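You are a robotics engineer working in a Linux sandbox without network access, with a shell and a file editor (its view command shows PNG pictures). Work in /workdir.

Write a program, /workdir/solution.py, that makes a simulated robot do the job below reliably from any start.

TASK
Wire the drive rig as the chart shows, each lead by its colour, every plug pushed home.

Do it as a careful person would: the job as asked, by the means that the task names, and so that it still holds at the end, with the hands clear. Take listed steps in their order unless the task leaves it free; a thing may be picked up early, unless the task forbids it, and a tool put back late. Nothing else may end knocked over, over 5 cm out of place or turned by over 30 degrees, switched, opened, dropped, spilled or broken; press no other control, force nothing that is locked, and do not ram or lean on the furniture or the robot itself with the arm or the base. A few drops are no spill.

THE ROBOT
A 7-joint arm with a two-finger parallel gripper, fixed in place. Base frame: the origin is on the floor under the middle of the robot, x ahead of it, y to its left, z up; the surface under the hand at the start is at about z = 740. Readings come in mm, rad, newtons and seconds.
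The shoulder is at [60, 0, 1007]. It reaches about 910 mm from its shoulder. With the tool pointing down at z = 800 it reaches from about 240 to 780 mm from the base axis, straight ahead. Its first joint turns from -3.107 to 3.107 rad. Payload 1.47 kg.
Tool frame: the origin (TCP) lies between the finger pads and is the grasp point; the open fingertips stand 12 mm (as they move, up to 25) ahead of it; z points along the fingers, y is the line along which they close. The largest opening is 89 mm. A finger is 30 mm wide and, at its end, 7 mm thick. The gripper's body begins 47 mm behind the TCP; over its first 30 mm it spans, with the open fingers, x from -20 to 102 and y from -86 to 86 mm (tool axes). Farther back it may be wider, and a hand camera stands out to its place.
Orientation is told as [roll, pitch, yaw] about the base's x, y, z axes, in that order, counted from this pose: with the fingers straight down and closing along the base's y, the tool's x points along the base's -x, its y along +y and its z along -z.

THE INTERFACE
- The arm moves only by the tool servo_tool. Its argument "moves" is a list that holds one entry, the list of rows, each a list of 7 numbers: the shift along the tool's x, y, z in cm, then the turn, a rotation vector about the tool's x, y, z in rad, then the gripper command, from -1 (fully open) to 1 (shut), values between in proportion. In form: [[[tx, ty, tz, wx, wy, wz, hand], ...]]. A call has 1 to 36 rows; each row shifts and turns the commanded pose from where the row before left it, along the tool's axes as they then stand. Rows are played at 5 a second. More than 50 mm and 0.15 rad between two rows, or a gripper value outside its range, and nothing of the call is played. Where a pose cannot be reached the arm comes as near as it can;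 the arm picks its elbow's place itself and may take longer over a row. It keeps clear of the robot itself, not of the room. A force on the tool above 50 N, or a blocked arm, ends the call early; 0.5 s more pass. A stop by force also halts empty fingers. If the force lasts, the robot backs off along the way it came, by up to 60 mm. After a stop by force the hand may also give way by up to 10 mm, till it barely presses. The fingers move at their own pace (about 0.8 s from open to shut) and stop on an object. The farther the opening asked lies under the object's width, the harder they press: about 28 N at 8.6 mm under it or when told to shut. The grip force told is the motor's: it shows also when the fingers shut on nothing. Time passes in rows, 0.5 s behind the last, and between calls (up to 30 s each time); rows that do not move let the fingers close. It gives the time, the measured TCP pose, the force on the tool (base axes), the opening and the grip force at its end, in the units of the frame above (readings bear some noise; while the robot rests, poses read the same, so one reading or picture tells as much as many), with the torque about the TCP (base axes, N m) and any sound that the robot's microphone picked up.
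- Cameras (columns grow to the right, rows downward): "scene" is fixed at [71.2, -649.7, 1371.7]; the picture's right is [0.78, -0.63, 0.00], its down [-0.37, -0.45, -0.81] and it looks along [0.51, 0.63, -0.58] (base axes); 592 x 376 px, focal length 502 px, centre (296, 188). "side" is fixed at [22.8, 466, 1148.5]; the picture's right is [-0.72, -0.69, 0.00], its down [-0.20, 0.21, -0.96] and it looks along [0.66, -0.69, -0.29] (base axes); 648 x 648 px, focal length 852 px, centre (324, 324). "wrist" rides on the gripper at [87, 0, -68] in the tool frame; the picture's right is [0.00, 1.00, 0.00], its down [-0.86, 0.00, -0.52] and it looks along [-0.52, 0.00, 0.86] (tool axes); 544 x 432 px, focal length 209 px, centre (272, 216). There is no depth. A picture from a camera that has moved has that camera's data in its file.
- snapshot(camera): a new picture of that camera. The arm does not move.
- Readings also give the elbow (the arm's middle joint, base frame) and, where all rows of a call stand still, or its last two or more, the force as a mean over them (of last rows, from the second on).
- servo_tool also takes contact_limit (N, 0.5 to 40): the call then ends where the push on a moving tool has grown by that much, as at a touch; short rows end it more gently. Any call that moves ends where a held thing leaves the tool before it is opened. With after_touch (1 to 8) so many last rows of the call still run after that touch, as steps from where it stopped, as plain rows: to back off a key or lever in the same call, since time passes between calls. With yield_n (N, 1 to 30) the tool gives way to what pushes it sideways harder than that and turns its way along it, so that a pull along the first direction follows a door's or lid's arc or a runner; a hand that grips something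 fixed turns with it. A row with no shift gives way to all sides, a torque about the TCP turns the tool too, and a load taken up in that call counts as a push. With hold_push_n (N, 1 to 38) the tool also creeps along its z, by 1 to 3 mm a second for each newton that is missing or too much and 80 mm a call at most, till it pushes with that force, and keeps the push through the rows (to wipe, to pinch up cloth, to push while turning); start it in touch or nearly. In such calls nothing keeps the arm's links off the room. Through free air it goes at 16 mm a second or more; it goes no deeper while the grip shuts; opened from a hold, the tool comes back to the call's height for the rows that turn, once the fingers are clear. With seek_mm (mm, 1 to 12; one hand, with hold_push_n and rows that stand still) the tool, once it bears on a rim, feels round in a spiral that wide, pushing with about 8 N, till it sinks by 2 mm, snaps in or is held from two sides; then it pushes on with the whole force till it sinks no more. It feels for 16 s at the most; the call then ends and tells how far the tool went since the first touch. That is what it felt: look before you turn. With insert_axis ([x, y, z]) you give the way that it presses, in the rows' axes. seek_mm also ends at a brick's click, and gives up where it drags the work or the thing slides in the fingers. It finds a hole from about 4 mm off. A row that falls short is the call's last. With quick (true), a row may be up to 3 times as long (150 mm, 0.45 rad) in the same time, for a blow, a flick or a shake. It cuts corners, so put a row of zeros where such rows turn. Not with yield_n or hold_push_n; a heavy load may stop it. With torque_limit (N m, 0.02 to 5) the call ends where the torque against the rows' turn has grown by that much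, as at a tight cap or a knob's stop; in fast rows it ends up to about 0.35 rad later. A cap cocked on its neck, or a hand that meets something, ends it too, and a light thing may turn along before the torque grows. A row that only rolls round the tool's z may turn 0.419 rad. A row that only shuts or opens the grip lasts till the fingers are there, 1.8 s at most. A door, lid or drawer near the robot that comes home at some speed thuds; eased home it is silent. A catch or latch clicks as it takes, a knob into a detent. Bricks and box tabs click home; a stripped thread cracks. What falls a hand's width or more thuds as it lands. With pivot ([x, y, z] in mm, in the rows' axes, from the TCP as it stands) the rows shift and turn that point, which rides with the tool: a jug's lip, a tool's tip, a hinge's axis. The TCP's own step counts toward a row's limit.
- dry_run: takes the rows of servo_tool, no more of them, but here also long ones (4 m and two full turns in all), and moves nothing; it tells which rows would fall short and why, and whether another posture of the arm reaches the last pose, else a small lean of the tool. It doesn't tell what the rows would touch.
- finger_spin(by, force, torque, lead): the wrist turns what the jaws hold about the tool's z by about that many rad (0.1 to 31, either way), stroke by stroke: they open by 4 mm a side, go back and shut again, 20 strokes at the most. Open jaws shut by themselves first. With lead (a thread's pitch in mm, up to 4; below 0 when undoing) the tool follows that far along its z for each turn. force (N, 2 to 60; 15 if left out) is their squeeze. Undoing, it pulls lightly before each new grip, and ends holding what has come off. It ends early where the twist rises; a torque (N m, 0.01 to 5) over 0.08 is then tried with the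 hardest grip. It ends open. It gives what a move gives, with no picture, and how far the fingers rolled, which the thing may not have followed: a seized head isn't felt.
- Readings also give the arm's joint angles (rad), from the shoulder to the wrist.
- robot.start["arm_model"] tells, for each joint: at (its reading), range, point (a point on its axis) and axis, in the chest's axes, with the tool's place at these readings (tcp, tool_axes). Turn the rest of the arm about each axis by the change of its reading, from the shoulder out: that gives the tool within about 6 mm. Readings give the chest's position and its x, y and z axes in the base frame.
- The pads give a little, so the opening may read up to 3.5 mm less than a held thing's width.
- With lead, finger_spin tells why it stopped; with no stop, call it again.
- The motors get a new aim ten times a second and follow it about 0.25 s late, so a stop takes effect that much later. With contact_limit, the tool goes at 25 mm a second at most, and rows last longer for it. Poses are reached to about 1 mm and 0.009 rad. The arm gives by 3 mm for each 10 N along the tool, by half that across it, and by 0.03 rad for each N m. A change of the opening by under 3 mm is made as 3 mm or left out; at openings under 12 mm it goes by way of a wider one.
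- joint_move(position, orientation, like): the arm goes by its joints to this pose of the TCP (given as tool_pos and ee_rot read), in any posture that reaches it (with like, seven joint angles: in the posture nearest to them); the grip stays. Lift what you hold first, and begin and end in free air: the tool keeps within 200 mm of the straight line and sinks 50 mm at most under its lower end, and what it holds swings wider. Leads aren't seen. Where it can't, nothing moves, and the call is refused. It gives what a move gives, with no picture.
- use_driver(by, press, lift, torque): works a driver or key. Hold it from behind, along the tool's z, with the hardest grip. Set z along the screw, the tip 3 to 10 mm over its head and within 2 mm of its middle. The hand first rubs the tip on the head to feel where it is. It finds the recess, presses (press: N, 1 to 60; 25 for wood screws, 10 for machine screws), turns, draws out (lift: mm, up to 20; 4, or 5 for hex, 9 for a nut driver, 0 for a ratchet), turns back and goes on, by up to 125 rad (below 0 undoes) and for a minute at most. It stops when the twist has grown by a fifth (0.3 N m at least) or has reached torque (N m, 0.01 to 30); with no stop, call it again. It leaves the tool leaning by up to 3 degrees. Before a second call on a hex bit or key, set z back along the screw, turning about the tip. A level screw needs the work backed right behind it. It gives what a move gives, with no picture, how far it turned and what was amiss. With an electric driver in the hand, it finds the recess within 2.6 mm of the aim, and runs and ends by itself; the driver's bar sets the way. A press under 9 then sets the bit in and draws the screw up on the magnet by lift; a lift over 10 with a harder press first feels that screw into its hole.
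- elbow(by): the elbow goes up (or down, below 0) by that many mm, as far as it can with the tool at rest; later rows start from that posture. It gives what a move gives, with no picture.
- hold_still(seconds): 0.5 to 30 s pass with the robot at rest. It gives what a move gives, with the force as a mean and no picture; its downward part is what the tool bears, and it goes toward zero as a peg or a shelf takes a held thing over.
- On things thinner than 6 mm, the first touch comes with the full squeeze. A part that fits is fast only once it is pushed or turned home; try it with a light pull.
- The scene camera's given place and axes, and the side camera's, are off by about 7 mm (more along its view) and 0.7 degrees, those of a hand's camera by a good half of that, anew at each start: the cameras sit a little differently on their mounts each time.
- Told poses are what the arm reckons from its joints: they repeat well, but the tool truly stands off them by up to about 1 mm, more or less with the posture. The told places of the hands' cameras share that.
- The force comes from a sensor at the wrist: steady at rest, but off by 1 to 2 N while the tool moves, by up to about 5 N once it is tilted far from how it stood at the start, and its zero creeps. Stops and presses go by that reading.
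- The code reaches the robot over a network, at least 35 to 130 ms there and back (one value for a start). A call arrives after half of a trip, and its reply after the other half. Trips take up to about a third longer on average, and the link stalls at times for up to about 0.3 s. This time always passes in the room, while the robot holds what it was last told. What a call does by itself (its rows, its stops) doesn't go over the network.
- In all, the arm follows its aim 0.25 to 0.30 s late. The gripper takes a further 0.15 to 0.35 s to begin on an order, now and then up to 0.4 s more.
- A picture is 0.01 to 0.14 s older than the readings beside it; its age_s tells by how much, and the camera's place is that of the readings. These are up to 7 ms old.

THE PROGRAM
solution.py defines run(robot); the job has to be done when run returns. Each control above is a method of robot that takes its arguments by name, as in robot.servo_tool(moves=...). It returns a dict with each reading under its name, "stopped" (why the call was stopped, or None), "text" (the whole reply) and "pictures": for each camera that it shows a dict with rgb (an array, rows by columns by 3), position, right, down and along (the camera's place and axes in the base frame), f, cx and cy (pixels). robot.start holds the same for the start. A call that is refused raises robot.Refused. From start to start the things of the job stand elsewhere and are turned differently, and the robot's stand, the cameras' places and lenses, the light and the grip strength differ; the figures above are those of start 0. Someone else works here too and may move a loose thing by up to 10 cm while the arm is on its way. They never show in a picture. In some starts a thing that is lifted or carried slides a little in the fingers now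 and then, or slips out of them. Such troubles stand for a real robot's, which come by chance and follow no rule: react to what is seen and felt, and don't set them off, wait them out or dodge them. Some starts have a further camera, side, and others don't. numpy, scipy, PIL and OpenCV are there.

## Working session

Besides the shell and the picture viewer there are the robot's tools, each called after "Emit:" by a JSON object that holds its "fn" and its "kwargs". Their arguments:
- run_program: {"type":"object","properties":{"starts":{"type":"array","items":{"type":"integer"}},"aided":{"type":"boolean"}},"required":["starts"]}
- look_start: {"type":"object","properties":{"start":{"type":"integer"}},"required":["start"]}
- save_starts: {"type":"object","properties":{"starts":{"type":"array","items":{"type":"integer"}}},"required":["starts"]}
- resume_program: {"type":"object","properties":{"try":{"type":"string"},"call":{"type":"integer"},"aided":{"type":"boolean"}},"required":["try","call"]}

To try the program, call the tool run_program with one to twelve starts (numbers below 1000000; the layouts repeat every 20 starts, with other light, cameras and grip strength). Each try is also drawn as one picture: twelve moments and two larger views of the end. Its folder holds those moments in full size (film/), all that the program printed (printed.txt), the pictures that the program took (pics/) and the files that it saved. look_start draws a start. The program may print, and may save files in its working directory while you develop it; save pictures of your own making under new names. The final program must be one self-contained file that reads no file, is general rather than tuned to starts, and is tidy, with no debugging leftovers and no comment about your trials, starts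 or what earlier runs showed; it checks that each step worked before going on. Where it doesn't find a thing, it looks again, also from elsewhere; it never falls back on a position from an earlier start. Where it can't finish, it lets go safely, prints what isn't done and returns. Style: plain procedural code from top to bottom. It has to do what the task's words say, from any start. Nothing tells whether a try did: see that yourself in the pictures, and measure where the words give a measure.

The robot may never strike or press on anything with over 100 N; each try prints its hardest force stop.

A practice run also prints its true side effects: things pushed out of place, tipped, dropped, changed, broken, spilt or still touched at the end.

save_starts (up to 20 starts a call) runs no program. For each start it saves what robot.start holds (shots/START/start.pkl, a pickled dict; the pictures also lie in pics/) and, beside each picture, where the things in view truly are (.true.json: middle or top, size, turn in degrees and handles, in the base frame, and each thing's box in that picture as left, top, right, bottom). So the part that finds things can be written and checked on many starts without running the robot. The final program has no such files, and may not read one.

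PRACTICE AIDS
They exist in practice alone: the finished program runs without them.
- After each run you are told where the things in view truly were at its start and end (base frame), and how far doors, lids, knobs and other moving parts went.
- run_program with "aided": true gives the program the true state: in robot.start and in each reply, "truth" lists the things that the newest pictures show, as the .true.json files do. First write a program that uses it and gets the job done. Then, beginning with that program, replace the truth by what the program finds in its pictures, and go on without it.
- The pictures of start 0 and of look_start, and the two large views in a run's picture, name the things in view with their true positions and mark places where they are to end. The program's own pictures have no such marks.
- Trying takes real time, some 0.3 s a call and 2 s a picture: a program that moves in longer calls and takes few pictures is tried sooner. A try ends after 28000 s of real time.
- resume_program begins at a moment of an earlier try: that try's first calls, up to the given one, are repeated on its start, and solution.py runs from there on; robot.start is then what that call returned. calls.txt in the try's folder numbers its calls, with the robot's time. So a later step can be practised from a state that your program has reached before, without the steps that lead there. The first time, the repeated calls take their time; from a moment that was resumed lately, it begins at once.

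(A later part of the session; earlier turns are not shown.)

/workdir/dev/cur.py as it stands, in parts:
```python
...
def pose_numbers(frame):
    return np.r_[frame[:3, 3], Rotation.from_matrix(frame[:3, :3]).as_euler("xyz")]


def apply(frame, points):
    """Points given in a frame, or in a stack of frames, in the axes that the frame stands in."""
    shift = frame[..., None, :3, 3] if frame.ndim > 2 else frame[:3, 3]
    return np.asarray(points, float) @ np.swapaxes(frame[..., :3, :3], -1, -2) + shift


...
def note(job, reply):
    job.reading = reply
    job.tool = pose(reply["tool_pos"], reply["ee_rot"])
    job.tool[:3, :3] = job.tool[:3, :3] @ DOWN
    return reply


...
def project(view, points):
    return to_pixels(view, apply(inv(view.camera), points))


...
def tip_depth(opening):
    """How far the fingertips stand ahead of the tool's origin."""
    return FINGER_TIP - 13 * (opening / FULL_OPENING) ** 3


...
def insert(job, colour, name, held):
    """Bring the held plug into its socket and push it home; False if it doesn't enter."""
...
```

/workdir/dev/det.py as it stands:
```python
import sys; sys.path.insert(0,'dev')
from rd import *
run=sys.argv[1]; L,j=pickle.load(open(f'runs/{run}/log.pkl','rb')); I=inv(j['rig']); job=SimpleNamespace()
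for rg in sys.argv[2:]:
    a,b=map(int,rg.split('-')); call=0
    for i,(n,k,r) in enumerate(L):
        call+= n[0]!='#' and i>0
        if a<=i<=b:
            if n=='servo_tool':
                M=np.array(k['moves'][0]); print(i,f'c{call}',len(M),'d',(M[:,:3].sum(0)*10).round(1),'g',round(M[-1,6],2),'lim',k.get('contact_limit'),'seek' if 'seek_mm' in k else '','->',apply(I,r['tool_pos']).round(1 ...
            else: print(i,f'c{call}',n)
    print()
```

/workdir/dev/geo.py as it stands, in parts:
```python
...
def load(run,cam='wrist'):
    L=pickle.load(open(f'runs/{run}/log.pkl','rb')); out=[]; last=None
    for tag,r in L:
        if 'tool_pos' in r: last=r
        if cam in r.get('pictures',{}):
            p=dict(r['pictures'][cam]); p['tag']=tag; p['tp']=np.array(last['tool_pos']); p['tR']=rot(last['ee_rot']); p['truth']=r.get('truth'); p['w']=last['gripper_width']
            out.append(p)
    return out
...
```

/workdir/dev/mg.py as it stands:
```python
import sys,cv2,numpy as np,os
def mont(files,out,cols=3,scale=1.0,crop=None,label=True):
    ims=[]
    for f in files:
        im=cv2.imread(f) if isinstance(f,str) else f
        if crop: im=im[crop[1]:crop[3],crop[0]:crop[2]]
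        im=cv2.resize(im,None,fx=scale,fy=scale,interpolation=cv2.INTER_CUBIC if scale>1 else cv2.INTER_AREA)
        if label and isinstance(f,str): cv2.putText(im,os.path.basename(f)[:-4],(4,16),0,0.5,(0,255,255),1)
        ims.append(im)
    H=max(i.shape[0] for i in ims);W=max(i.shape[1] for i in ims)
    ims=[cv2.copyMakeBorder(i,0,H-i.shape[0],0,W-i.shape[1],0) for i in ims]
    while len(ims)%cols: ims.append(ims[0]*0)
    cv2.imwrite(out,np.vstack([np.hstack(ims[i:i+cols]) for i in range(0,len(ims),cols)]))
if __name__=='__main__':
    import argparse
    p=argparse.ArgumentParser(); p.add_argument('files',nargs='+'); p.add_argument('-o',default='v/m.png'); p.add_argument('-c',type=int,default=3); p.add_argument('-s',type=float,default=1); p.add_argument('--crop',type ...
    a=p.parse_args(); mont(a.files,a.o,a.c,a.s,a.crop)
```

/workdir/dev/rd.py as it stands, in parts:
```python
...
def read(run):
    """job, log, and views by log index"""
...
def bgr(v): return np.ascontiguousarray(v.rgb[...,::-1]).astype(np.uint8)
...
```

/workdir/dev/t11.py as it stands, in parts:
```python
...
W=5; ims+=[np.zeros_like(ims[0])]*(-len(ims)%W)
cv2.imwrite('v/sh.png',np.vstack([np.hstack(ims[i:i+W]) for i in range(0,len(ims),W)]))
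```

Emit:
{"fn": "run_program", "kwargs": {"starts": [2,4,5,6,7,8,13,10,12,14], "aided": true}}

```text
start 2: the program ran to its end; ended at 830 s after 348 calls; force stops 0; side effects: none; picture: runs/013_start2/film.png
truly, at the start (base frame, mm): blue rig lead middle [315.0, 202.0, 743.0]; blue plug middle [282.0, 81.0, 747.0], turned 176.0 degrees; blue plug middle [330.0, 78.0, 747.0], turned 176.0 degrees; red rig lead middle [514.0, 158.0, 743.0]; red plug middle [460.0, 47.0, 747.0], turned 165.0 degrees; red plug middle [507.0, 34.0, 747.0], turned 165.0 degrees; green rig lead middle [557.0, -226.0, 743.0]; green plug middle [470.0, -136.0, 747.0], turned 33.0 degrees; green plug middle [510.0, -110.0, 747.0], turned 33.0 degrees; orange rig lead middle [247.0, -162.0, 743.0]; orange plug middle [242.0, -37.0, 747.0], turned -9.0 degrees; orange plug middle [290.0, -45.0, 747.0], turned -9.0 degrees
truly, at the end (base frame, mm): blue rig lead middle [293.0, 168.0, 766.0]; blue plug middle [349.0, 17.0, 782.0], turned -90.0 degrees; blue plug middle [348.0, 285.0, 782.0], turned -90.0 degrees; red rig lead middle [264.0, 165.0, 770.0]; red plug middle [346.0, 60.0, 782.0], turned -92.0 degrees; red plug middle [346.0, 146.0, 781.0], turned -90.0 degrees; green rig lead middle [239.0, -149.0, 771.0]; green plug middle [348.0, -206.0, 782.0], turned 89.0 degrees; green plug middle [348.0, -67.0, 782.0], turned -90.0 degrees; orange rig lead middle [270.0, -211.0, 762.0]; orange plug middle [348.0, -109.0, 781.0], turned -89.0 degrees; orange plug middle [348.0, -254.0, 782.0], turned -90.0 degrees; wiring chart middle [711.0, -103.0, 873.0], turned -88.0 degrees
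All four leads are plugged in.
cpu 162 calls 349 pics 86

start 4: the program ran to its end; ended at 666 s after 306 calls; force stops 0; side effects: none; picture: runs/013_start4/film.png
truly, at the start (base frame, mm): blue rig lead middle [452.0, 50.0, 743.0]; blue plug middle [415.0, -70.0, 747.0], turned 174.0 degrees; blue plug middle [463.0, -74.0, 747.0], turned 174.0 degrees; red rig lead middle [633.0, 120.0, 743.0]; red plug middle [619.0, -3.0, 747.0], turned -175.0 degrees; red plug middle [667.0, 1.0, 747.0], turned -175.0 degrees; green rig lead middle [740.0, -241.0, 743.0]; green plug middle [682.0, -138.0, 747.0], turned 31.0 degrees; green plug middle [723.0, -113.0, 747.0], turned 31.0 degrees; orange rig lead middle [400.0, -338.0, 743.0]; orange plug middle [390.0, -213.0, 747.0], turned -6.0 degrees; orange plug middle [437.0, -218.0, 747.0], turned -6.0 degrees
truly, at the end (base frame, mm): blue rig lead middle [437.0, 23.0, 764.0]; blue plug middle [498.0, -133.0, 782.0], turned 90.0 degrees; blue plug middle [498.0, 135.0, 782.0], turned -90.0 degrees; red rig lead middle [419.0, 12.0, 774.0]; red plug middle [497.0, -91.0, 782.0], turned -90.0 degrees; red plug middle [497.0, -4.0, 782.0], turned -90.0 degrees; green rig lead middle [465.0, -315.0, 766.0]; green plug middle [498.0, -217.0, 782.0], turned -90.0 degrees; green plug middle [498.0, -356.0, 782.0], turned -90.0 degrees; orange rig lead middle [426.0, -367.0, 760.0]; orange plug middle [498.0, -259.0, 782.0], turned -90.0 degrees; orange plug middle [498.0, -404.0, 782.0], turned -91.0 degrees
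All four leads are plugged in.
cpu 108 calls 307 pics 78

start 5: the program ran to its end; ended at 818 s after 374 calls; force stops 0; side effects: none; picture: runs/013_start5/film.png
truly, at the start (base frame, mm): blue rig lead middle [384.0, 42.0, 743.0]; blue plug middle [422.0, -77.0, 747.0], turned -151.0 degrees; blue plug middle [464.0, -53.0, 747.0], turned -151.0 degrees; red rig lead middle [639.0, 39.0, 743.0]; red plug middle [606.0, -80.0, 747.0], turned 175.0 degrees; red plug middle [654.0, -84.0, 747.0], turned 175.0 degrees; green rig lead middle [647.0, -336.0, 743.0]; green plug middle [618.0, -211.0, 747.0], turned -12.0 degrees; green plug middle [665.0, -221.0, 747.0], turned -12.0 degrees; orange rig lead middle [470.0, -351.0, 743.0]; orange plug middle [434.0, -231.0, 747.0], turned 5.0 degrees; orange plug middle [482.0, -226.0, 747.0], turned 5.0 degrees
truly, at the end (base frame, mm): blue rig lead middle [397.0, 1.0, 761.0]; blue plug middle [499.0, -133.0, 782.0], turned -90.0 degrees; blue plug middle [498.0, 135.0, 782.0], turned -90.0 degrees; red rig lead middle [415.0, -4.0, 778.0]; red plug middle [496.0, -4.0, 781.0], turned 91.0 degrees; red plug middle [496.0, -91.0, 782.0], turned -89.0 degrees; green rig lead middle [416.0, -343.0, 772.0]; green plug middle [498.0, -217.0, 782.0], turned -90.0 degrees; green plug middle [498.0, -356.0, 782.0], turned -91.0 degrees; orange rig lead middle [450.0, -361.0, 769.0]; orange plug middle [498.0, -404.0, 782.0], turned -91.0 degrees; orange plug middle [498.0, -259.0, 782.0], turned -90.0 degrees
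All four leads are plugged in.
cpu 141 calls 375 pics 91

start 6: the program ran to its end; ended at 665 s after 296 calls; force stops 0; side effects: none; picture: runs/013_start6/film.png
truly, at the start (base frame, mm): blue rig lead middle [373.0, 111.0, 743.0]; blue plug middle [323.0, 6.0, 747.0], turned 151.0 degrees; blue plug middle [365.0, -17.0, 747.0], turned 151.0 degrees; red rig lead middle [564.0, 72.0, 743.0]; red plug middle [555.0, -55.0, 747.0], turned -160.0 degrees; red plug middle [600.0, -39.0, 747.0], turned -160.0 degrees; green rig lead middle [542.0, -295.0, 743.0]; green plug middle [526.0, -168.0, 747.0], turned -26.0 degrees; green plug middle [569.0, -189.0, 747.0], turned -26.0 degrees; orange rig lead middle [346.0, -378.0, 743.0]; orange plug middle [319.0, -256.0, 747.0], turned 1.0 degrees; orange plug middle [367.0, -254.0, 747.0], turned 1.0 degrees
truly, at the end (base frame, mm): blue rig lead middle [339.0, 65.0, 763.0]; blue plug middle [398.0, -83.0, 782.0], turned -91.0 degrees; blue plug middle [398.0, 185.0, 782.0], turned -90.0 degrees; red rig lead middle [372.0, 70.0, 767.0]; red plug middle [397.0, -41.0, 782.0], turned -91.0 degrees; red plug middle [396.0, 46.0, 781.0], turned -89.0 degrees; green rig lead middle [291.0, -269.0, 762.0]; green plug middle [398.0, -167.0, 782.0], turned -90.0 degrees; green plug middle [398.0, -306.0, 782.0], turned -90.0 degrees; orange rig lead middle [281.0, -287.0, 758.0]; orange plug middle [398.0, -209.0, 782.0], turned -90.0 degrees; orange plug middle [398.0, -354.0, 782.0], turned -91.0 degrees
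All four leads are plugged in.
cpu 113 calls 297 pics 75

start 7: the program ran to its end; ended at 952 s after 434 calls; force stops 0; side effects: none; picture: runs/013_start7/film.png
truly, at the start (base frame, mm): blue rig lead middle [282.0, -95.0, 743.0]; blue plug middle [291.0, -220.0, 747.0], turned -164.0 degrees; blue plug middle [337.0, -207.0, 747.0], turned -164.0 degrees; red rig lead middle [585.0, -37.0, 743.0]; red plug middle [544.0, -154.0, 747.0], turned 172.0 degrees; red plug middle [592.0, -161.0, 747.0], turned 172.0 degrees; green rig lead middle [588.0, -404.0, 743.0]; green plug middle [524.0, -296.0, 747.0], turned 20.0 degrees; green plug middle [569.0, -280.0, 747.0], turned 20.0 degrees; orange rig lead middle [366.0, -461.0, 743.0]; orange plug middle [331.0, -341.0, 747.0], turned 5.0 degrees; orange plug middle [378.0, -336.0, 747.0], turned 5.0 degrees; wiring chart middle [790.0, -109.0, 873.0], turned -101.0 degrees
truly, at the end (base frame, mm): blue rig lead middle [298.0, -45.0, 762.0]; blue plug middle [398.0, -183.0, 782.0], turned -90.0 degrees; blue plug middle [398.0, 85.0, 782.0], turned -90.0 degrees; red rig lead middle [585.0, -37.0, 743.0]; red plug middle [544.0, -154.0, 747.0], turned 172.0 degrees; red plug middle [592.0, -161.0, 747.0], turned 172.0 degrees; green rig lead middle [295.0, -419.0, 763.0]; green plug middle [291.0, -623.0, 752.0], turned 7.0 degrees; green plug middle [398.0, -267.0, 782.0], turned -91.0 degrees; orange rig lead middle [281.0, -380.0, 759.0]; orange plug middle [398.0, -309.0, 782.0], turned -89.0 degrees; orange plug middle [395.0, -453.0, 781.0], turned -93.0 degrees
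ws[first:first + 36]], **options))
              ~~~~~~~~~~~~~~~~~~~~^^^^^^^^^^^^^^^^^^^^^^^^^^^^^^^^^^^^^^^^^^^
  File "solution.py", line 1113, in g
    if _LOG and _CLOCK() > 950: raise RuntimeError('time cap')
                                ^^^^^^^^^^^^^^^^^^^^^^^^^^^^^^
RuntimeError: time cap

cpu 208 calls 435 pics 107

start 8: the program ran to its end; ended at 952 s after 384 calls; force stops 0; side effects: rig red lead a is still touched; rig red lead b is still touched; rig red lead is still touched; picture: runs/013_start8/film.png
truly, at the start (base frame, mm): blue rig lead middle [362.0, 32.0, 743.0]; blue plug middle [399.0, -88.0, 747.0], turned -152.0 degrees; blue plug middle [441.0, -66.0, 747.0], turned -152.0 degrees; red rig lead middle [628.0, 197.0, 743.0]; red plug middle [651.0, 83.0, 747.0], turned -168.0 degrees; green rig lead middle [629.0, -152.0, 743.0]; green plug middle [642.0, -27.0, 747.0], turned -16.0 degrees; green plug middle [688.0, -40.0, 747.0], turned -17.0 degrees; orange rig lead middle [466.0, -308.0, 743.0]; orange plug middle [429.0, -197.0, 747.0], turned 20.0 degrees; orange plug middle [474.0, -180.0, 747.0], turned 20.0 degrees
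truly, at the end (base frame, mm): blue rig lead middle [396.0, 99.0, 761.0]; blue plug middle [498.0, -33.0, 782.0], turned -90.0 degrees; blue plug middle [498.0, 234.0, 782.0], turned -87.0 degrees; red rig lead middle [357.0, 117.0, 755.0]; red plug middle [477.0, 92.0, 792.0], turned -89.0 degrees; red plug middle [462.0, 100.0, 778.0], turned -93.0 degrees; green rig lead middle [475.0, -215.0, 767.0]; green plug middle [498.0, -117.0, 782.0], turned -90.0 degrees; green plug middle [498.0, -256.0, 782.0], turned -90.0 degrees; orange rig lead middle [450.0, -282.0, 757.0]; orange plug middle [498.0, -304.0, 782.0], turned -90.0 degrees; orange plug middle [498.0, -159.0, 782.0], turned -89.0 degrees
ws[first:first + 36]], **options))
              ~~~~~~~~~~~~~~~~~~~~^^^^^^^^^^^^^^^^^^^^^^^^^^^^^^^^^^^^^^^^^^^
  File "solution.py", line 1113, in g
    if _LOG and _CLOCK() > 950: raise RuntimeError('time cap')
                                ^^^^^^^^^^^^^^^^^^^^^^^^^^^^^^
RuntimeError: time cap

cpu 257 calls 385 pics 95

start 13: the program ran to its end; ended at 953 s after 425 calls; force stops 1, the hardest at 50 N; side effects: none; picture: runs/013_start13/film.png
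truly, at the start (base frame, mm): blue rig lead middle [331.0, 112.0, 743.0]; blue plug middle [287.0, 11.0, 747.0], turned 146.0 degrees; blue plug middle [327.0, -16.0, 747.0], turned 146.0 degrees; red rig lead middle [469.0, 140.0, 743.0]; red plug middle [472.0, 16.0, 747.0], turned -167.0 degrees; red plug middle [518.0, 27.0, 747.0], turned -167.0 degrees; green rig lead middle [526.0, -344.0, 743.0]; green plug middle [488.0, -221.0, 747.0], turned -5.0 degrees; green plug middle [536.0, -226.0, 747.0], turned -5.0 degrees; orange rig lead middle [283.0, -285.0, 743.0]; orange plug middle [217.0, -178.0, 747.0], turned 20.0 degrees; orange plug middle [262.0, -161.0, 747.0], turned 20.0 degrees; wiring chart middle [713.0, -154.0, 873.0], turned -93.0 degrees
truly, at the end (base frame, mm): blue rig lead middle [290.0, 59.0, 769.0]; blue plug middle [348.0, -83.0, 782.0], turned -90.0 degrees; blue plug middle [348.0, 185.0, 782.0], turned -90.0 degrees; red rig lead middle [318.0, 43.0, 764.0]; red plug middle [308.0, -19.0, 747.0], turned 78.0 degrees; red plug middle [345.0, -41.0, 782.0], turned -90.0 degrees; green rig lead middle [236.0, -260.0, 759.0]; green plug middle [348.0, -167.0, 782.0], turned -91.0 degrees; green plug middle [348.0, -306.0, 782.0], turned -90.0 degrees; orange rig lead middle [299.0, -318.0, 762.0]; orange plug middle [348.0, -209.0, 782.0], turned -90.0 degrees; orange plug middle [348.0, -354.0, 782.0], turned -90.0 degrees; wiring chart middle [713.0, -154.0, 873.0], turned -93.0 degrees
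obot.snapshot(camera="wrist")["pictures"]["wrist"])
                          ~~~~~~~~~~~~~~~~~~^^^^^^^^^^^^^^^^
  File "solution.py", line 1113, in g
    if _LOG and _CLOCK() > 950: raise RuntimeError('time cap')
                                ^^^^^^^^^^^^^^^^^^^^^^^^^^^^^^
RuntimeError: time cap

cpu 176 calls 426 pics 101

start 10: the program ran to its end; ended at 597 s after 275 calls; force stops 0; side effects: none; picture: runs/013_start10/film.png
truly, at the start (base frame, mm): blue rig lead middle [321.0, 129.0, 738.0]; blue plug middle [374.0, 16.0, 747.0], turned -143.0 degrees; blue plug middle [413.0, 45.0, 747.0], turned -143.0 degrees; red rig lead middle [691.0, 211.0, 743.0]; red plug middle [640.0, 99.0, 747.0], turned 167.0 degrees; red plug middle [687.0, 88.0, 747.0], turned 167.0 degrees; green rig lead middle [675.0, -200.0, 743.0]; green plug middle [661.0, -72.0, 747.0], turned -16.0 degrees; green plug middle [707.0, -85.0, 747.0], turned -16.0 degrees; orange rig lead middle [398.0, -196.0, 743.0]; orange plug middle [405.0, -71.0, 747.0], turned -14.0 degrees; orange plug middle [452.0, -83.0, 747.0], turned -14.0 degrees
truly, at the end (base frame, mm): blue rig lead middle [397.0, 101.0, 761.0]; blue plug middle [498.0, -33.0, 782.0], turned -90.0 degrees; blue plug middle [498.0, 235.0, 782.0], turned -90.0 degrees; red rig lead middle [462.0, 111.0, 766.0]; red plug middle [497.0, 9.0, 782.0], turned -91.0 degrees; red plug middle [497.0, 96.0, 782.0], turned -90.0 degrees; green rig lead middle [466.0, -215.0, 768.0]; green plug middle [497.0, -117.0, 782.0], turned -91.0 degrees; green plug middle [498.0, -256.0, 782.0], turned -90.0 degrees; orange rig lead middle [420.0, -263.0, 765.0]; orange plug middle [498.0, -159.0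, 782.0], turned -90.0 degrees; orange plug middle [498.0, -304.0, 782.0], turned -89.0 degrees
All four leads are plugged in.
cpu 95 calls 276 pics 70

start 12: the program ran to its end; ended at 707 s after 312 calls; force stops 0; side effects: none; picture: runs/013_start12/film.png
truly, at the start (base frame, mm): blue rig lead middle [331.0, 131.0, 743.0]; blue plug middle [323.0, 6.0, 747.0], turned -173.0 degrees; blue plug middle [371.0, 12.0, 747.0], turned -173.0 degrees; red rig lead middle [610.0, 139.0, 743.0]; red plug middle [555.0, 27.0, 747.0], turned 165.0 degrees; red plug middle [601.0, 15.0, 747.0], turned 165.0 degrees; green rig lead middle [592.0, -246.0, 743.0]; green plug middle [521.0, -142.0, 747.0], turned 23.0 degrees; green plug middle [565.0, -123.0, 747.0], turned 23.0 degrees; orange rig lead middle [308.0, -242.0, 743.0]; orange plug middle [288.0, -118.0, 747.0], turned -2.0 degrees; orange plug middle [336.0, -120.0, 747.0], turned -2.0 degrees; wiring chart middle [803.0, -16.0, 873.0], turned -80.0 degrees
truly, at the end (base frame, mm): blue rig lead middle [335.0, 67.0, 768.0]; blue plug middle [398.0, -83.0, 782.0], turned -90.0 degrees; blue plug middle [398.0, 184.0, 782.0], turned -88.0 degrees; red rig lead middle [373.0, 69.0, 770.0]; red plug middle [396.0, -40.0, 782.0], turned -93.0 degrees; red plug middle [396.0, 45.0, 782.0], turned -88.0 degrees; green rig lead middle [304.0, -279.0, 777.0]; green plug middle [398.0, -167.0, 782.0], turned -90.0 degrees; green plug middle [398.0, -306.0, 782.0], turned -91.0 degrees; orange rig lead middle [330.0, -305.0, 761.0]; orange plug middle [398.0, -209.0, 782.0], turned -89.0 degrees; orange plug middle [398.0, -354.0, 782.0], turned -90.0 degrees
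All four leads are plugged in.
cpu 111 calls 313 pics 77

start 14: the program ran to its end; ended at 689 s after 299 calls; force stops 0; side effects: none; picture: runs/013_start14/film.png
truly, at the start (base frame, mm): blue rig lead middle [292.0, -32.0, 743.0]; blue plug middle [277.0, -156.0, 747.0], turned -176.0 degrees; blue plug middle [325.0, -153.0, 747.0], turned -176.0 degrees; red rig lead middle [583.0, -7.0, 743.0]; red plug middle [550.0, -126.0, 747.0], turned 176.0 degrees; red plug middle [598.0, -130.0, 747.0], turned 176.0 degrees; green rig lead middle [642.0, -421.0, 743.0]; green plug middle [559.0, -326.0, 747.0], turned 30.0 degrees; green plug middle [601.0, -302.0, 747.0], turned 30.0 degrees; orange rig lead middle [361.0, -382.0, 743.0]; orange plug middle [307.0, -269.0, 747.0], turned 15.0 degrees; orange plug middle [354.0, -257.0, 747.0], turned 15.0 degrees; wiring chart middle [771.0, -119.0, 873.0], turned -99.0 degrees
truly, at the end (base frame, mm): blue rig lead middle [306.0, 15.0, 771.0]; blue plug middle [398.0, -132.0, 783.0], turned 88.0 degrees; blue plug middle [399.0, 135.0, 782.0], turned -90.0 degrees; red rig lead middle [313.0, 13.0, 775.0]; red plug middle [397.0, -91.0, 782.0], turned -91.0 degrees; red plug middle [395.0, -4.0, 783.0], turned -91.0 degrees; green rig lead middle [286.0, -311.0, 760.0]; green plug middle [397.0, -217.0, 782.0], turned -89.0 degrees; green plug middle [398.0, -356.0, 781.0], turned -90.0 degrees; orange rig lead middle [351.0, -369.0, 764.0]; orange plug middle [398.0, -259.0, 782.0], turned -90.0 degrees; orange plug middle [398.0, -404.0, 782.0], turned -90.0 degrees
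All four leads are plugged in.
cpu 112 calls 300 pics 75
```

```bash
cd /workdir && cat > dev/br.py <<'E'
# brief timeline: one line per fetch
import sys; sys.path.insert(0,'dev')
from rd import *
from an import tp
def brief(run,t0=0,t1=1e9):
    L,j=pickle.load(open(f'runs/{run}/log.pkl','rb')); I=inv(j['rig']); job=SimpleNamespace(); clock=0; line=''; print('==',run,'rig',j['rig'][:2,3].round()); nl=0; lastfit=None
    def flush():
        nonlocal line
        if line and t0<=clock<=t1: print(line)
        line=''
    for i,(n,a,r) in enumerate(L):
        if n[0]!='#':
            clock=r.get('clock',clock)
            if 'tool_pos' in r: note(job,r)
            if n=='servo_tool':
                if r['stopped'] and ('50 N' in r['stopped'] or 'block' in r['stopped'] or 'left' in r['stopped']): line+=f" !![{i}]{r['stopped'][15:60]}"
                if 'hold_push_n' in a: line+=' seek'
                if r.get('heard'): line+=f" <{r['heard']}>"
            if n=='joint_move': line+=' JM'
            continue
        A=a['args']
        if n=='#fit_loose_plug': nl+=1; lastfit=r
        elif n=='#find_plug':
            flush(); line=f"[{i}] t{clock:.0f} {A[1]} ({nl} fits)"; nl=0
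            if r[0] is None: line+=' NOT FOUND'
            else: q=pose_numbers(I@r[0]); line+=f" at {q[:3].round().astype(int)} rpy {np.degrees(q[3:]).round().astype(int)} m{lastfit[1]:.1f}"
        elif n=='#plan_grasps': line+=f" g{r[0][0]:.0f}/{r[0][-1]:.0f}" if r else ' NOGRASP'
        elif n=='#reachable' and not r: line+=' unr'
        elif n=='#pick_up': line+=f" pick w{job.reading['gripper_width']}" if r is not None else f" MISS[{i}]"; nl=0
        elif n=='#fit_held_plug': line+=f" held{r[1]:.1f}"
        elif n=='#carry' and not r: line+=f' CARRYFAIL[{i}]'
        elif n=='#insert': line+=f" {A[2]}:{'in' if r else 'FAIL[%d]'%i}"
        elif n=='#lay_down': line+=f" laid{apply(I,job.tool[:3,3]).round().astype(int)}"
        elif n=='#press_in': line+=' PRESS'
        elif n=='#gap_to_panel': line+=f" gap{'None' if r is None else round(r,1)}"
    flush(); print('end',clock)
if __name__=='__main__':
    for s in sys.argv[1:]:
        p=s.split(':'); brief(p[0],*map(float,p[1:]))
E
python3 dev/br.py 013_start7 013_start8 013_start13
```

```text
== 013_start7 rig [ 409. -226.]
[33] t47 blue (1 fits) at [-73  20   7] rpy [  0   2 -75] m1.7 g1/25 g1/25 pick w15.2 held1.3 seek <snap> speed OUT:in gap7.9 <pop> held1.3 seek <snap> speed OUT:in PRESS gap2.3
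[110] t149 blue (1 fits) at [-112    7    8] rpy [  -2    2 -101] m1.5 g0/25 g1/25 pick w15.2 held1.4 <snap> drive SPEED:in gap0.9
[154] t199 orange (1 fits) at [ -31 -112    7] rpy [ 0  0 96] m1.7 g7/59 g7/59 pick w48.0 !![169]6: the held thing left the tool; the commande CARRYFAIL[172] laid[-83 -52  60]
[187] t245 orange (1 fits) at [ -32 -112    7] rpy [-1  0 96] m1.7 g10/59 g10/59 pick w48.0 laid[-85 -54  61]
[220] t290 orange (1 fits) at [-79 -53   7] rpy [  1  -1 110] m1.7 g1/30 g1/30 pick w20.4 held1.6 seek <snap> motor POWER:in gap-0.1
[264] t351 orange (1 fits) at [ -82 -116    8] rpy [ 1 -1 82] m1.8 g0/30 g1/30 pick w20.0 held1.6 seek <snap> drive MOTOR:in gap1.0
[310] t408 green (1 fits) at [115 -72   7] rpy [  1   2 110] m1.6 g7/61 g7/61 pick w39.6 !![327]8: the held thing left the tool; the commande CARRYFAIL[329] laid[156   5  65]
[344] t466 green (1 fits) at [135 -35   9] rpy [  1   5 101] m1.5 g2/26 g3/26 MISS[357]
[367] t498 green (1 fits) at [135 -34   7] rpy [ -1   0 102] m1.6 g3/26 g2/26 MISS[380]
[390] t535 green (1 fits) at [135 -34   7] rpy [  0  -1 102] m1.6 g-3/61 g-3/61 MISS[406]
[416] t569 green (1 fits) at [161 -56  10] rpy [  3   6 111] m1.5 g0/25 g0/25 pick w15.2 held1.4 seek <snap> drive ENC:in gap-0.0
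[462] t635 green (1 fits) at [105 -29   7] rpy [  1   0 110] m1.5 g8/61 g8/61 pick w14.0 laid[119 -22  63]
[493] t683 green (1 fits) at [98 -3 11] rpy [ -5 -20 107] m1.5 g15/58 g15/27 pick w16.0 held1.3 laid[ -84 -224   64]
[533] t750 green (1 fits) at [ -81 -212   12] rpy [ 81 -20 -33] m1.1 g12/24 g12/24 MISS[549]
[559] t778 green (1 fits) at [ -82 -226    9] rpy [ 91  -8 -75] m1.3 g15/24 g15/24 pick w14.0 laid[-107 -267   57]
[592] t814 green (1 fits) at [-151 -255    9] rpy [  85    7 -124] m1.5 g18/24 g18/24 pick w14.0 laid[ -95 -299   58]
[625] t855 green (1 fits) at [-146 -303    9] rpy [  89   -4 -116] m1.4 g20/24 g20/24 pick w14.0 laid[-179 -336   57]
[658] t895 green (1 fits) at [-141 -352    9] rpy [  90   -9 -117] m1.5 g24/24 g24/24 pick w14.0 laid[-174 -383   59]
[691] t936 green (1 fits) at [-119 -396   11] rpy [  1 -20 -83] m1.3 g1/25 g1/25
end 951.7
== 013_start8 rig [509. -75.]
[35] t62 blue (1 fits) at [-69  11   7] rpy [  0   0 -62] m1.6 g1/25 g1/25 pick w15.2 held1.2 seek <snap> speed OUT:in gap0.2
[81] t134 blue (1 fits) at [-111  -10    7] rpy [  0   0 -66] m1.7 g1/25 g1/25 pick w15.2 held1.3 <snap> drive SPEED:in gap0.5
[125] t184 orange (1 fits) at [ -35 -106    7] rpy [  0   1 111] m1.8 g8/59 g8/59 pick w47.9 laid[-94 -68  59]
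[158] t227 orange (1 fits) at [ -76 -126    7] rpy [  0   1 105] m1.8 g1/30 g1/30 pick w20.1 held1.5 seek <snap> motor POWER:in gap-0.0 JM
[206] t288 orange (1 fits) at [-81 -62   7] rpy [  1  -1 119] m1.7 g1/30 g1/30 pick w20.1 held1.6 seek <snap> drive MOTOR:in gap0.8
[251] t347 green (1 fits) at [132  47   9] rpy [-2  6 75] m1.6 g4/26 g4/26 pick w16.0 held1.3 drive ENC:in gap1.9 <snap> PRESS gap-0.7
[312] t431 green (1 fits) at [179  50   8] rpy [ 1  0 53] m1.5 g0/25 g0/25 pick w15.2 held1.3 <snap> motor ENC:in gap-0.2
[358] t498 red (1 fits) at [ 95 148   7] rpy [  0   1 -77] m1.4 g10/57 g9/57 pick w27.0 laid[177 110  63]
[391] t552 red (1 fits) at [140 158  10] rpy [ 18  -5 -79] m1.4 g10/57 g4/26 pick w16.3 held0.8 drive POWER:FAIL[414] held1.4 drive POWER:in gapNone
[458] t652 red (3 fits) at [-21  76  22] rpy [-4  2  7] m1.4 g19/28 g20/28 pick w16.3 held1.4 drive POWER:in gap3.6 <snap> PRESS gap0.2 JM
[521] t767 red (1 fits) at [-22  92   7] rpy [ 0 -2 -8] m1.1 g17/38 g17/38 MISS[534]
[568] t882 red (5 fits) at [-22  92   7] rpy [  0   1 -19] m1.3 g10/25 g9/25 pick w14.8 <pop> held1.2
end 951.6
== 013_start13 rig [ 359. -125.]
[36] t66 blue (1 fits) at [-31 111   8] rpy [   0    2 -124] m1.7 g9/60 g9/60 !![49]2: the held thing left the tool; the commande pick w15.3 laid[-69  87  70]
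[69] t116 blue (1 fits) at [-88  77   7] rpy [   0    0 -163] m1.8 g1/25 g1/25 MISS[83]
[93] t151 blue (1 fits) at [-88  77   7] rpy [   0   -1 -163] m1.7 g1/25 g1/25 MISS[107]
[117] t188 blue (1 fits) at [-88  78   6] rpy [   0    0 -163] m1.7 g-3/61 g-3/61 pick w49.3 laid[-90  63  60]
[150] t226 blue (1 fits) at [-87  61   7] rpy [   0    1 -150] m1.8 g1/25 g1/25 pick w15.0 held1.3 seek <snap> speed OUT:in gap0.6
[195] t290 blue (1 fits) at [-94 114   6] rpy [   0    0 -122] m1.6 g1/25 g1/25 pick w15.0 held1.3 seek <snap> drive SPEED:in gap-0.5
[241] t345 orange (1 fits) at [-97 -37   7] rpy [  0   0 111] m1.8 g0/30 g1/30 pick w20.1 held1.5 seek <snap> motor POWER:in gap-0.6 JM
[287] t408 orange (1 fits) at [-141  -56    7] rpy [  0   0 113] m1.8 g1/30 g1/30 pick w20.1 held1.6 <snap> drive MOTOR:in gap-0.4
[331] t460 green (1 fits) at [128 -98   8] rpy [ 1  1 85] m1.5 g5/26 g5/26 pick w16.0 held1.3 seek drive ENC:in gap4.0 <snap> PRESS gap0.6
[389] t546 green (1 fits) at [ 175 -237   11] rpy [ 3 17 25] m1.6 g3/26 g3/26 pick w15.3 held1.4 seek motor ENC:in gap9.2 held1.1 laid[ -71 -150   58] PRESS JM
[463] t662 green (1 fits) at [ -70 -149   11] rpy [7 7 0] m1.6 g1/25 g1/25 pick w15.0 held1.3 <snap> motor ENC:in gap-0.4
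[507] t711 red (1 fits) at [113 142   7] rpy [  0   1 -75] m1.5 g8/57 g8/57 !![520]2: the force on the tool passed its limit at  MISS[523]
[533] t743 red (1 fits) at [ 91 135   8] rpy [  1  -3 -95] m1.5 g12/57 g13/57 pick w13.6 held1.0 drive POWER:in gapNone
[579] t820 red (1 fits) at [160 157   8] rpy [  2   7 -57] m1.4 g1/25 g1/25 pick w15.3 held1.4 seek <snap> drive POWER:in gap0.9
[629] t891 red (2 fits) at [-51 106   7] rpy [  0   2 169] m1.5 g1/25 g1/25 MISS[641]
[651] t916 red (1 fits) at [-50 106   8] rpy [  1   1 167] m1.5 g0/25 g0/25 MISS[663]
[673] t941 red (1 fits) at [-51 106   7] rpy [  0   3 172] m1.4 g-1/38
end 952.5
```

```bash
cd /workdir && python3 dev/det.py 013_start13 70-83 514-523 630-641 | grep -v '#' | cut -c1-210; python3 - <<'E'
import pickle
L,j=pickle.load(open('/workdir/runs/013_start13/log.pkl','rb'))
for i in list(range(72,83))+list(range(632,641))+[519,520]:
    n,a,r=L[i]
    if n=='servo_tool': print(i,r['joint angles'],[ (k,r[k]) for k in r if 'reach' in k or 'short' in k], r['text'].split('\n')[-1][:150])
E
```

```text
71 c49 dry_run
73 c50 36 d [  6.  -40.1 -58.7] g 0.44 lim None  -> [-83.8  76.2 160. ] [ 0.1 -0.5 24.7] F [0.6, 0.5, 0.1] w 25.2 t 127.4  
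74 c51 5 d [-1.3  3.7 88.9] g 0.44 lim None  -> [-84.   79.7  70.8] [-0.4 -0.1 17.5] F [0.4, 0.5, 0.0] w 25.2 t 129.0  
75 c52 snapshot
78 c53 dry_run
80 c54 2 d [ 1.  -0.8 -0.7] g 0.44 lim None  -> [-84.   78.7  71.9] [ 0.  -2.1 17.5] F [0.3, 0.6, 0.3] w 25.2 t 135.2  
81 c55 4 d [ 1.6  0.2 25.3] g 0.44 lim 6  -> [-85.6  78.4  46.6] [-0.3 -2.6 17. ] F [0.4, 0.3, 0.2] w 25.2 t 137.0  
82 c56 8 d [-0.9 -0.  20.1] g 0.44 lim 5  -> [-82.9  78.8  37.5] [-0.3 -2.1 17.5] F [0.2, 0.2, 1.0] w 25.2 t 138.8 stopped in row 6: the force on the tool changed by as much as was asked; th 

515 c325 dry_run
517 c326 2 d [ 0.4 -0.1 -0.1] g -0.28 lim None  -> [126.  144.7  72.5] [   0.    -6.9 -165. ] F [0.5, 0.5, 0.0] w 56.8 t 725.0  
518 c327 4 d [ 2.3  0.2 24.8] g -0.28 lim 6  -> [125.5 143.9  48.3] [   0.    -6.9 -165.5] F [0.4, 0.7, 0.6] w 56.8 t 726.8  
519 c328 8 d [ 0.1 -0.4 20.7] g -0.28 lim 5  -> [122.7 144.1  27.1] [   0.    -6.9 -165.5] F [0.5, 0.5, 0.5] w 56.8 t 728.9  
520 c329 2 d [0. 0. 0.] g 1.0 lim None  -> [123.1 143.5  27.5] [  -0.5   -6.6 -165.2] F [0.6, 0.0, 0.1] w 0.0 t 731.6 stopped in row 2: the force on the tool passed its limit at 50 N (the readi 
521 c330 2 d [0. 0. 0.] g 0.44 lim None  -> [123.  143.5  27.4] [  -0.4   -6.6 -165.2] F [0.5, 0.3, 0.0] w 24.8 t 733.1  
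522 c331 4 d [ -1.5   0.  -30. ] g 0.44 lim None  -> [125.7 143.4  57.8] [  -0.4   -6.6 -165.2] F [0.5, 0.6, 0.7] w 24.8 t 734.5  

631 c400 dry_run
633 c401 20 d [75.7 95.1 27.2] g 0.44 lim None  -> [-47.5 105.8  72.3] [ -0.2  -2.5 -10.5] F [0.2, 0.4, -0.1] w 24.8 t 898.3  
634 c402 snapshot
637 c403 dry_run
639 c404 2 d [-1.5 -0.4  1.2] g 0.44 lim None  -> [-45.6 104.5  71.2] [  0.5  -0.5 -12.1] F [0.8, 0.9, -0.3] w 24.8 t 902.0  
640 c405 4 d [ 0.8  0.4 25. ] g 0.44 lim 6  -> [-46.  106.5  61.9] [  0.6  -0.5 -12.1] F [1.1, 1.5, -0.4] w 24.8 t 903.4 stopped in row 3: the force on the tool changed by as much as was asked; th 

73 [-0.295, -0.908, 0.068, 2.934, 0.068, 1.108, 2.428] [] chest axes: [[1.0, 0.0, 0.0], [0.0, 1.0, 0.0], [0.0, 0.0, 1.0]]
74 [-0.311, -0.658, 0.161, 3.098, 0.143, 0.696, 2.543] [] chest axes: [[1.0, 0.0, 0.0], [0.0, 1.0, 0.0], [0.0, 0.0, 1.0]]
80 [-0.307, -0.691, 0.129, 3.119, 0.157, 0.684, 2.508] [] chest axes: [[1.0, 0.0, 0.0], [0.0, 1.0, 0.0], [0.0, 0.0, 1.0]]
81 [-0.298, -0.571, 0.134, 3.157, 0.182, 0.515, 2.506] [] chest axes: [[1.0, 0.0, 0.0], [0.0, 1.0, 0.0], [0.0, 0.0, 1.0]]
82 [-0.298, -0.489, 0.143, 3.147, 0.182, 0.45, 2.503] [] stopped in row 6: the force on the tool changed by as much as was asked; the commanded pose now lies on the row's line, as far along as the tool got
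633 [0.813, -0.873, -1.089, 2.948, -1.004, 0.944, -2.33] [] stops so far: 1, the hardest at 50 N
639 [0.845, -0.848, -1.121, 2.918, -0.967, 0.949, -2.332] [] stops so far: 1, the hardest at 50 N
640 [0.86, -0.812, -1.155, 2.927, -0.993, 0.901, -2.32] [] stopped in row 3: the force on the tool changed by as much as was asked; the commanded pose now lies on the row's line, as far along as the tool got
519 [-0.014, 0.281, 0.066, 2.314, -0.07, 0.668, -0.145] [] chest axes: [[1.0, 0.0, 0.0], [0.0, 1.0, 0.0], [0.0, 0.0, 1.0]]
520 [-0.023, 0.278, 0.072, 2.316, -0.058, 0.663, -0.164] [] stopped in row 2: the force on the tool passed its limit at 50 N (the readings are from after the stop); the commanded pose is now the measured one
```

```bash
cd /workdir && cat > dev/vw.py <<'E'
# python3 dev/vw.py RUN:i,j ...  -> v/sh.png of the views at or before these log indices, with the planned fingertips
import sys; sys.path.insert(0,'dev')
from rd import *
ims=[]
for spec in sys.argv[1:]:
    run,ks=spec.split(':'); job,L,V=read(run)
    for k in map(int,ks.split(',')):
        n=max(i for i in V if i<=k); v=V[n]; im=bgr(v); im=(255*(im/255.)**.8).astype(np.uint8)
        G=[r for i,(m,a,r) in enumerate(L[:k+1]) if m=='#plan_grasps' and i>n and r]
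        if G:
            _,tool,op=G[-1][0]
            for s in(-1,1):
                P=project(v,apply(tool,[[-15,s*op/2,tip_depth(op)],[15,s*op/2,tip_depth(op)],[15,s*(op/2+7),tip_depth(op)],[-15,s*(op/2+7),tip_depth(op)]]))
                cv2.polylines(im,[np.int32(P)],True,(255,255,255),1)
        cv2.putText(im,f'{run[-7:]} {n}',(5,18),0,.6,(0,255,255),2); ims.append(im)
W=min(3,len(ims)); ims+=[np.zeros_like(ims[0])]*(-len(ims)%W)
cv2.imwrite('v/sh.png',np.vstack([np.hstack(ims[i:i+W]) for i in range(0,len(ims),W)]))
E
python3 dev/vw.py 013_start13:83,523,533,641 013_start7:357,406
```

```text
(no output)
```

View /workdir/v/sh.png

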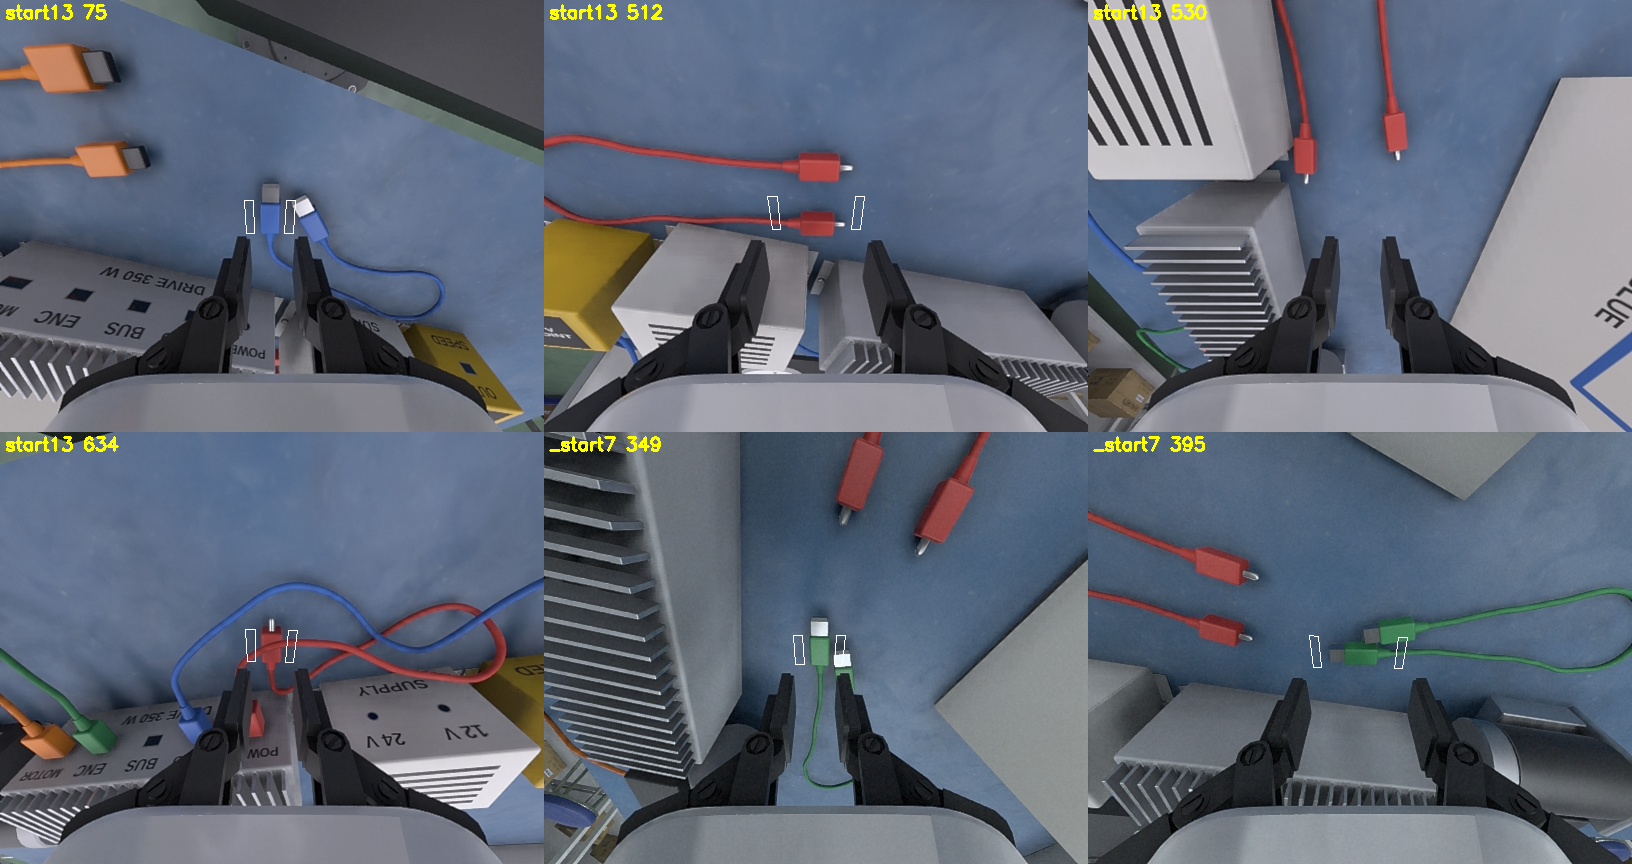

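```bash
cd /workdir && python3 dev/br.py 013_start{2,4,5,6,10,12,14} | grep -E "==|/[3-6][1-9] |/[456]0 |MISS|FAIL|PRESS|NOT|laid|!!|unr|pop" | cut -c1-220
```

```text
== 013_start2 rig [359. -24.]
[36] t74 blue (1 fits) at [-30 105   8] rpy [ -5   3 -95] m1.6 g7/61 g7/61 pick w49.3 laid[-82  45  60]
[158] t241 orange (1 fits) at [-70 -21   7] rpy [ 0  1 81] m1.7 g2/31 g2/31 pick w20.8 held1.5 seek <snap> motor POWER:in gap-0.9
[202] t303 orange (1 fits) at [-117  -13    7] rpy [ 0 -1 83] m1.9 g1/30 g1/30 pick w20.1 held1.6 seek drive MOTOR:FAIL[228] held1.6 seek <snap> drive MOTOR:in gap0.5
[257] t379 green (1 fits) at [ 111 -112    7] rpy [  0   1 124] m1.4 g11/61 g11/61 pick w36.0 laid[167 -51  64]
[337] t518 green (1 fits) at [ 92 -38   8] rpy [  1   2 118] m1.7 g9/58 g9/58 pick w31.3 laid[164 -17  63]
[417] t638 red (1 fits) at [101  72   7] rpy [   0    2 -105] m1.6 g8/57 g8/57 pick w26.0 laid[158   7  65]
== 013_start4 rig [ 510. -175.]
[33] t45 blue (1 fits) at [-46 103   9] rpy [  0   1 -95] m1.6 g7/61 g7/61 pick w49.2 laid[-75  38  61] JM
[251] t323 green (1 fits) at [173  35   7] rpy [ -1  -1 120] m1.3 g0/25 g0/25 pick w14.7 held1.2 seek drive ENC:FAIL[277] held1.2 <snap> drive ENC:in gap1.1
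[353] t481 red (1 fits) at [109 173   7] rpy [  0   1 -86] m1.4 g7/57 g7/57 pick w44.4 laid[159 115  60]
== 013_start5 rig [ 510. -175.]
[33] t50 blue (1 fits) at [-47 124   8] rpy [  3   3 -61] m1.6 g6/26 g8/61 pick w26.0 laid[-100  149   63]
[154] t206 orange (1 fits) at [-28 -52   7] rpy [ 1  1 95] m1.7 g7/59 g7/59 pick w38.4 laid[-94   7  63] JM
[233] t313 orange (1 fits) at [-68   9   7] rpy [ 0  0 97] m1.8 g4/31 g4/31 pick w20.4 held1.6 seek drive MOTOR:in gap3.6 <snap> PRESS gap0.7 JM
[296] t396 green (1 fits) at [109 -37   7] rpy [ 1  0 77] m1.6 g7/61 g7/61 pick w39.6 laid[161   7  65]
[423] t588 red (1 fits) at [96 95  7] rpy [  1   0 -95] m1.5 g8/57 g8/57 pick w26.0 laid[170  40  65]
[500] t694 red (1 fits) at [96 27  7] rpy [  1   2 -78] m1.6 g8/57 g8/57 pick w28.4 laid[148  30  65]
== 013_start6 rig [ 410. -125.]
[35] t64 blue (1 fits) at [-43 110   8] rpy [   1    2 -118] m1.7 g8/61 g8/61 pick w49.1 laid[-88  89  59]
[157] t224 orange (1 fits) at [ -42 -130    8] rpy [ 1 -1 91] m1.7 g6/31 g5/31 pick w21.2 held1.5 seek <snap> motor POWER:in gap-1.3
[246] t331 green (1 fits) at [116 -45   9] rpy [ 6  5 65] m1.6 g6/26 g7/61 pick w39.6 laid[155 -19  65]
== 013_start10 rig [510. -75.]
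[124] t166 orange (1 fits) at [-57  -9   7] rpy [ 0  1 76] m1.7 g6/31 g6/31 pick w21.2 held1.3 seek <snap> motor POWER:in gap-1.2 JM
[306] t416 red (1 fits) at [131 174   7] rpy [   0    3 -104] m1.5 g7/57 g7/57 pick w45.2 laid[144 115  60]
== 013_start12 rig [ 410. -126.]
[36] t67 blue (1 fits) at [-40 139   7] rpy [  0   0 -83] m1.6 g7/61 g7/61 pick w49.3 laid[-84  61  60]
[257] t378 green (1 fits) at [112 -18   7] rpy [  0   0 112] m1.6 g8/61 g8/61 pick w48.7 laid[157 -38  60]
== 013_start14 rig [ 410. -174.]
[122] t173 orange (1 fits) at [-56 -83   7] rpy [  1  -1 105] m1.9 g7/59 g7/59 pick w48.4 laid[-86 -35  61]
[246] t338 green (1 fits) at [ 151 -153    8] rpy [ -2   4 121] m1.6 g7/61 g8/61 pick w39.6 laid[163 -76  64]
```

```bash
cd /workdir && python3 dev/an.py 013_start8 | sed -n '/t=552/,/t=767/p' | cut -c1-200; python3 dev/an.py 013_start13 | sed -n '/t=743/,/t=820/p' | cut -c1-200;  python3 dev/an.py 013_start7 | sed -n '4,16p' | cut -c1-200
```

```text
  find red True t=552(+10)
  loose red 3v [141. 158.   7.] rpy [ -3.   1. -77.] m 1.19 err [-0.7 -0.1  0.3] T(yaw -79 tilt 90 z [740.0, 754.0])
  pick True cost (np.float64(4.3), 26) w 16.3 lean [-2. 13.] t=574(+23)
  held [ 4.9 -0.  23.6] [ 8. -1.  1.] exp [ 5.   0.  23.6] [10.  0. -0.] m 0.80 w 16.0 err [-1.  -0.6  0.4] T(yaw 0 tilt 91 z [799.0, 814.0])
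      [413]  lim 10 at [-38.3  87.4  63.1] F [-1.7, -0.2, -0.7] w 16.0 stopped in row 3: the force on the tool changed by |   
  insert False t=596(+4)
  held [13.  -2.2 17.2] [ 29. -13.  -9.] exp [ 4.9 -0.  23.6] [ 8. -1.  1.] m 1.37 w 16.0 err [7.6 2.8 6.7] T(yaw 1 tilt 91 z [799.0, 815.0])
  insert True t=614(+15)
  GAP drive POWER None t=619(+3)
  loose red 2v [-206.  124.    7.] rpy [  -0.   -1. -110.] m 0.24 err [-179.2   54.5    0.4] T(yaw -1 tilt 90 z [740.0, 754.0])
  loose red 2v [-204.   84.    6.] rpy [  1.  -0. 153.] m 0.54 err [-176.3   13.9   -0.2] T(yaw -1 tilt 90 z [740.0, 754.0])
  loose red 2v [-21.  76.  22.] rpy [-4.  2.  7.] m 1.41 err [0.2 0.2 1. ] T(yaw 9 tilt 89 z [753.0, 770.0])
  find red True t=652(+33)
  loose red 3v [-21.  76.  21.] rpy [-3.  3.  8.] m 1.37 err [0.2 0.3 0.8] T(yaw 9 tilt 89 z [753.0, 770.0])
  pick True cost (np.float64(19.7), 28) w 16.3 lean [-15. -36.] t=704(+52)
  held [ 4.3  0.2 19.5] [  2. -37.   2.] exp [ 4.7  0.  21.3] [ 20. -35.   0.] m 1.40 w 16.3 err [-1.3  0.6  1.5] T(yaw 1 tilt 89 z [799.0, 817.0])
  insert True t=723(+13)
  GAP drive POWER 3.6 t=728(+3)
      [498]  lim 32 at [-19.6  84.1  58.8] F [-19.8, -0.9, 2.5] w 15.2 None | snap  
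  press_in None t=742(+14)
  GAP drive POWER 0.2 t=744(+2)
  posture [-0.01, -0.37, 0.009, 2.086, -0.002, 1.426, 0.002] t=751(+7)
  loose red 2v [-22.  92.   7.] rpy [ 0. -2. -8.] m 1.15 err [0.4 0.1 0.5] T(yaw -7 tilt 90 z [740.0, 754.0])
  find red True t=767(+16)
  find red True t=743(+8)
  loose red 3v [ 91. 135.   8.] rpy [ -2.  -7. -95.] m 1.49 err [-0.4  0.7  0.4] T(yaw 266 tilt 100 z [738.0, 760.0])
  pick True cost (np.float64(12.6), 57) w 13.6 lean [ 1. 14.] t=773(+30)
  held [-23.8   1.6  14.3] [ 12.  28. 178.] exp [-8.   0.  23.9] [ 12.   7. 180.] m 0.98 w 13.9 err [ 10.4  -1.4 -13.2] T(yaw 89 tilt 164 z [803.0, 852.0])
  insert True t=801(+13)
  GAP drive POWER None t=811(+7)
  loose red 2v [160. 157.   8.] rpy [  2.   7. -57.] m 1.42 err [-0.5  1.2  0.4] T(yaw -60 tilt 81 z [738.0, 759.0])
  find red True t=820(+9)
  find blue True t=47(+9)
  loose blue 3v [-73.  20.   7.] rpy [  1.   2. -75.] m 1.55 err [-0.2 -0.7  0.6] T(yaw -74 tilt 90 z [740.0, 754.0])
  pick True cost (np.float64(0.8), 25) w 15.2 lean [ 2. -0.] t=66(+19)
  held [ 4.3  0.4 19.5] [-1.  3.  1.] exp [ 4.9  0.  19.8] [-0.  0. -0.] m 1.29 w 15.2 err [-0.3 -0.4  1.4] T(yaw -1 tilt 91 z [798.0, 813.0])
      [55]  lim 9 at [-26.6 309.9  62.5] F [-1.0, -0.8, 1.1] w 15.2 stopped in row 7: the force on the tool changed by |   
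      [56] SEEK lim None at [-20.4 310.   63.3] F [-1.7, 0.0, 0.6] w 15.2 stopped in row 3: it sank and bears again, or is h |  [6.0, 0.0, 0.8] 
      [59]  lim 32 at [-15.8 310.   62.8] F [-23.0, -0.4, 7.9] w 15.2 stopped in row 2: the force on the tool changed by | snap  
  insert True t=97(+14)
  GAP speed OUT 7.9 t=102(+2)
      [79]  lim 32 at [-40.3 308.2  49.5] F [0.4, -0.2, 0.1] w 14.8 None | pop  
  held [ 7.2  0.6 12.1] [-0. -1. -1.] exp [ 7.  0. 16.] [-0.  0.  0.] m 1.26 w 14.8 err [ 2.3 -0.3  2.6] T(yaw 0 tilt 85 z [800.0, 818.0])
      [86]  lim 9 at [-31.2 311.3  54.7] F [-1.2, -0.3, 0.7] w 14.8 stopped in row 7: the force on the tool changed by |   
      [87] SEEK lim None at [-23.8 310.9  57.8] F [-1.6, 0.7, 0.0] w 14.8 stopped in row 3: it sank and bears again, or is h |  [7.4, -0.1, 3.0] 
```

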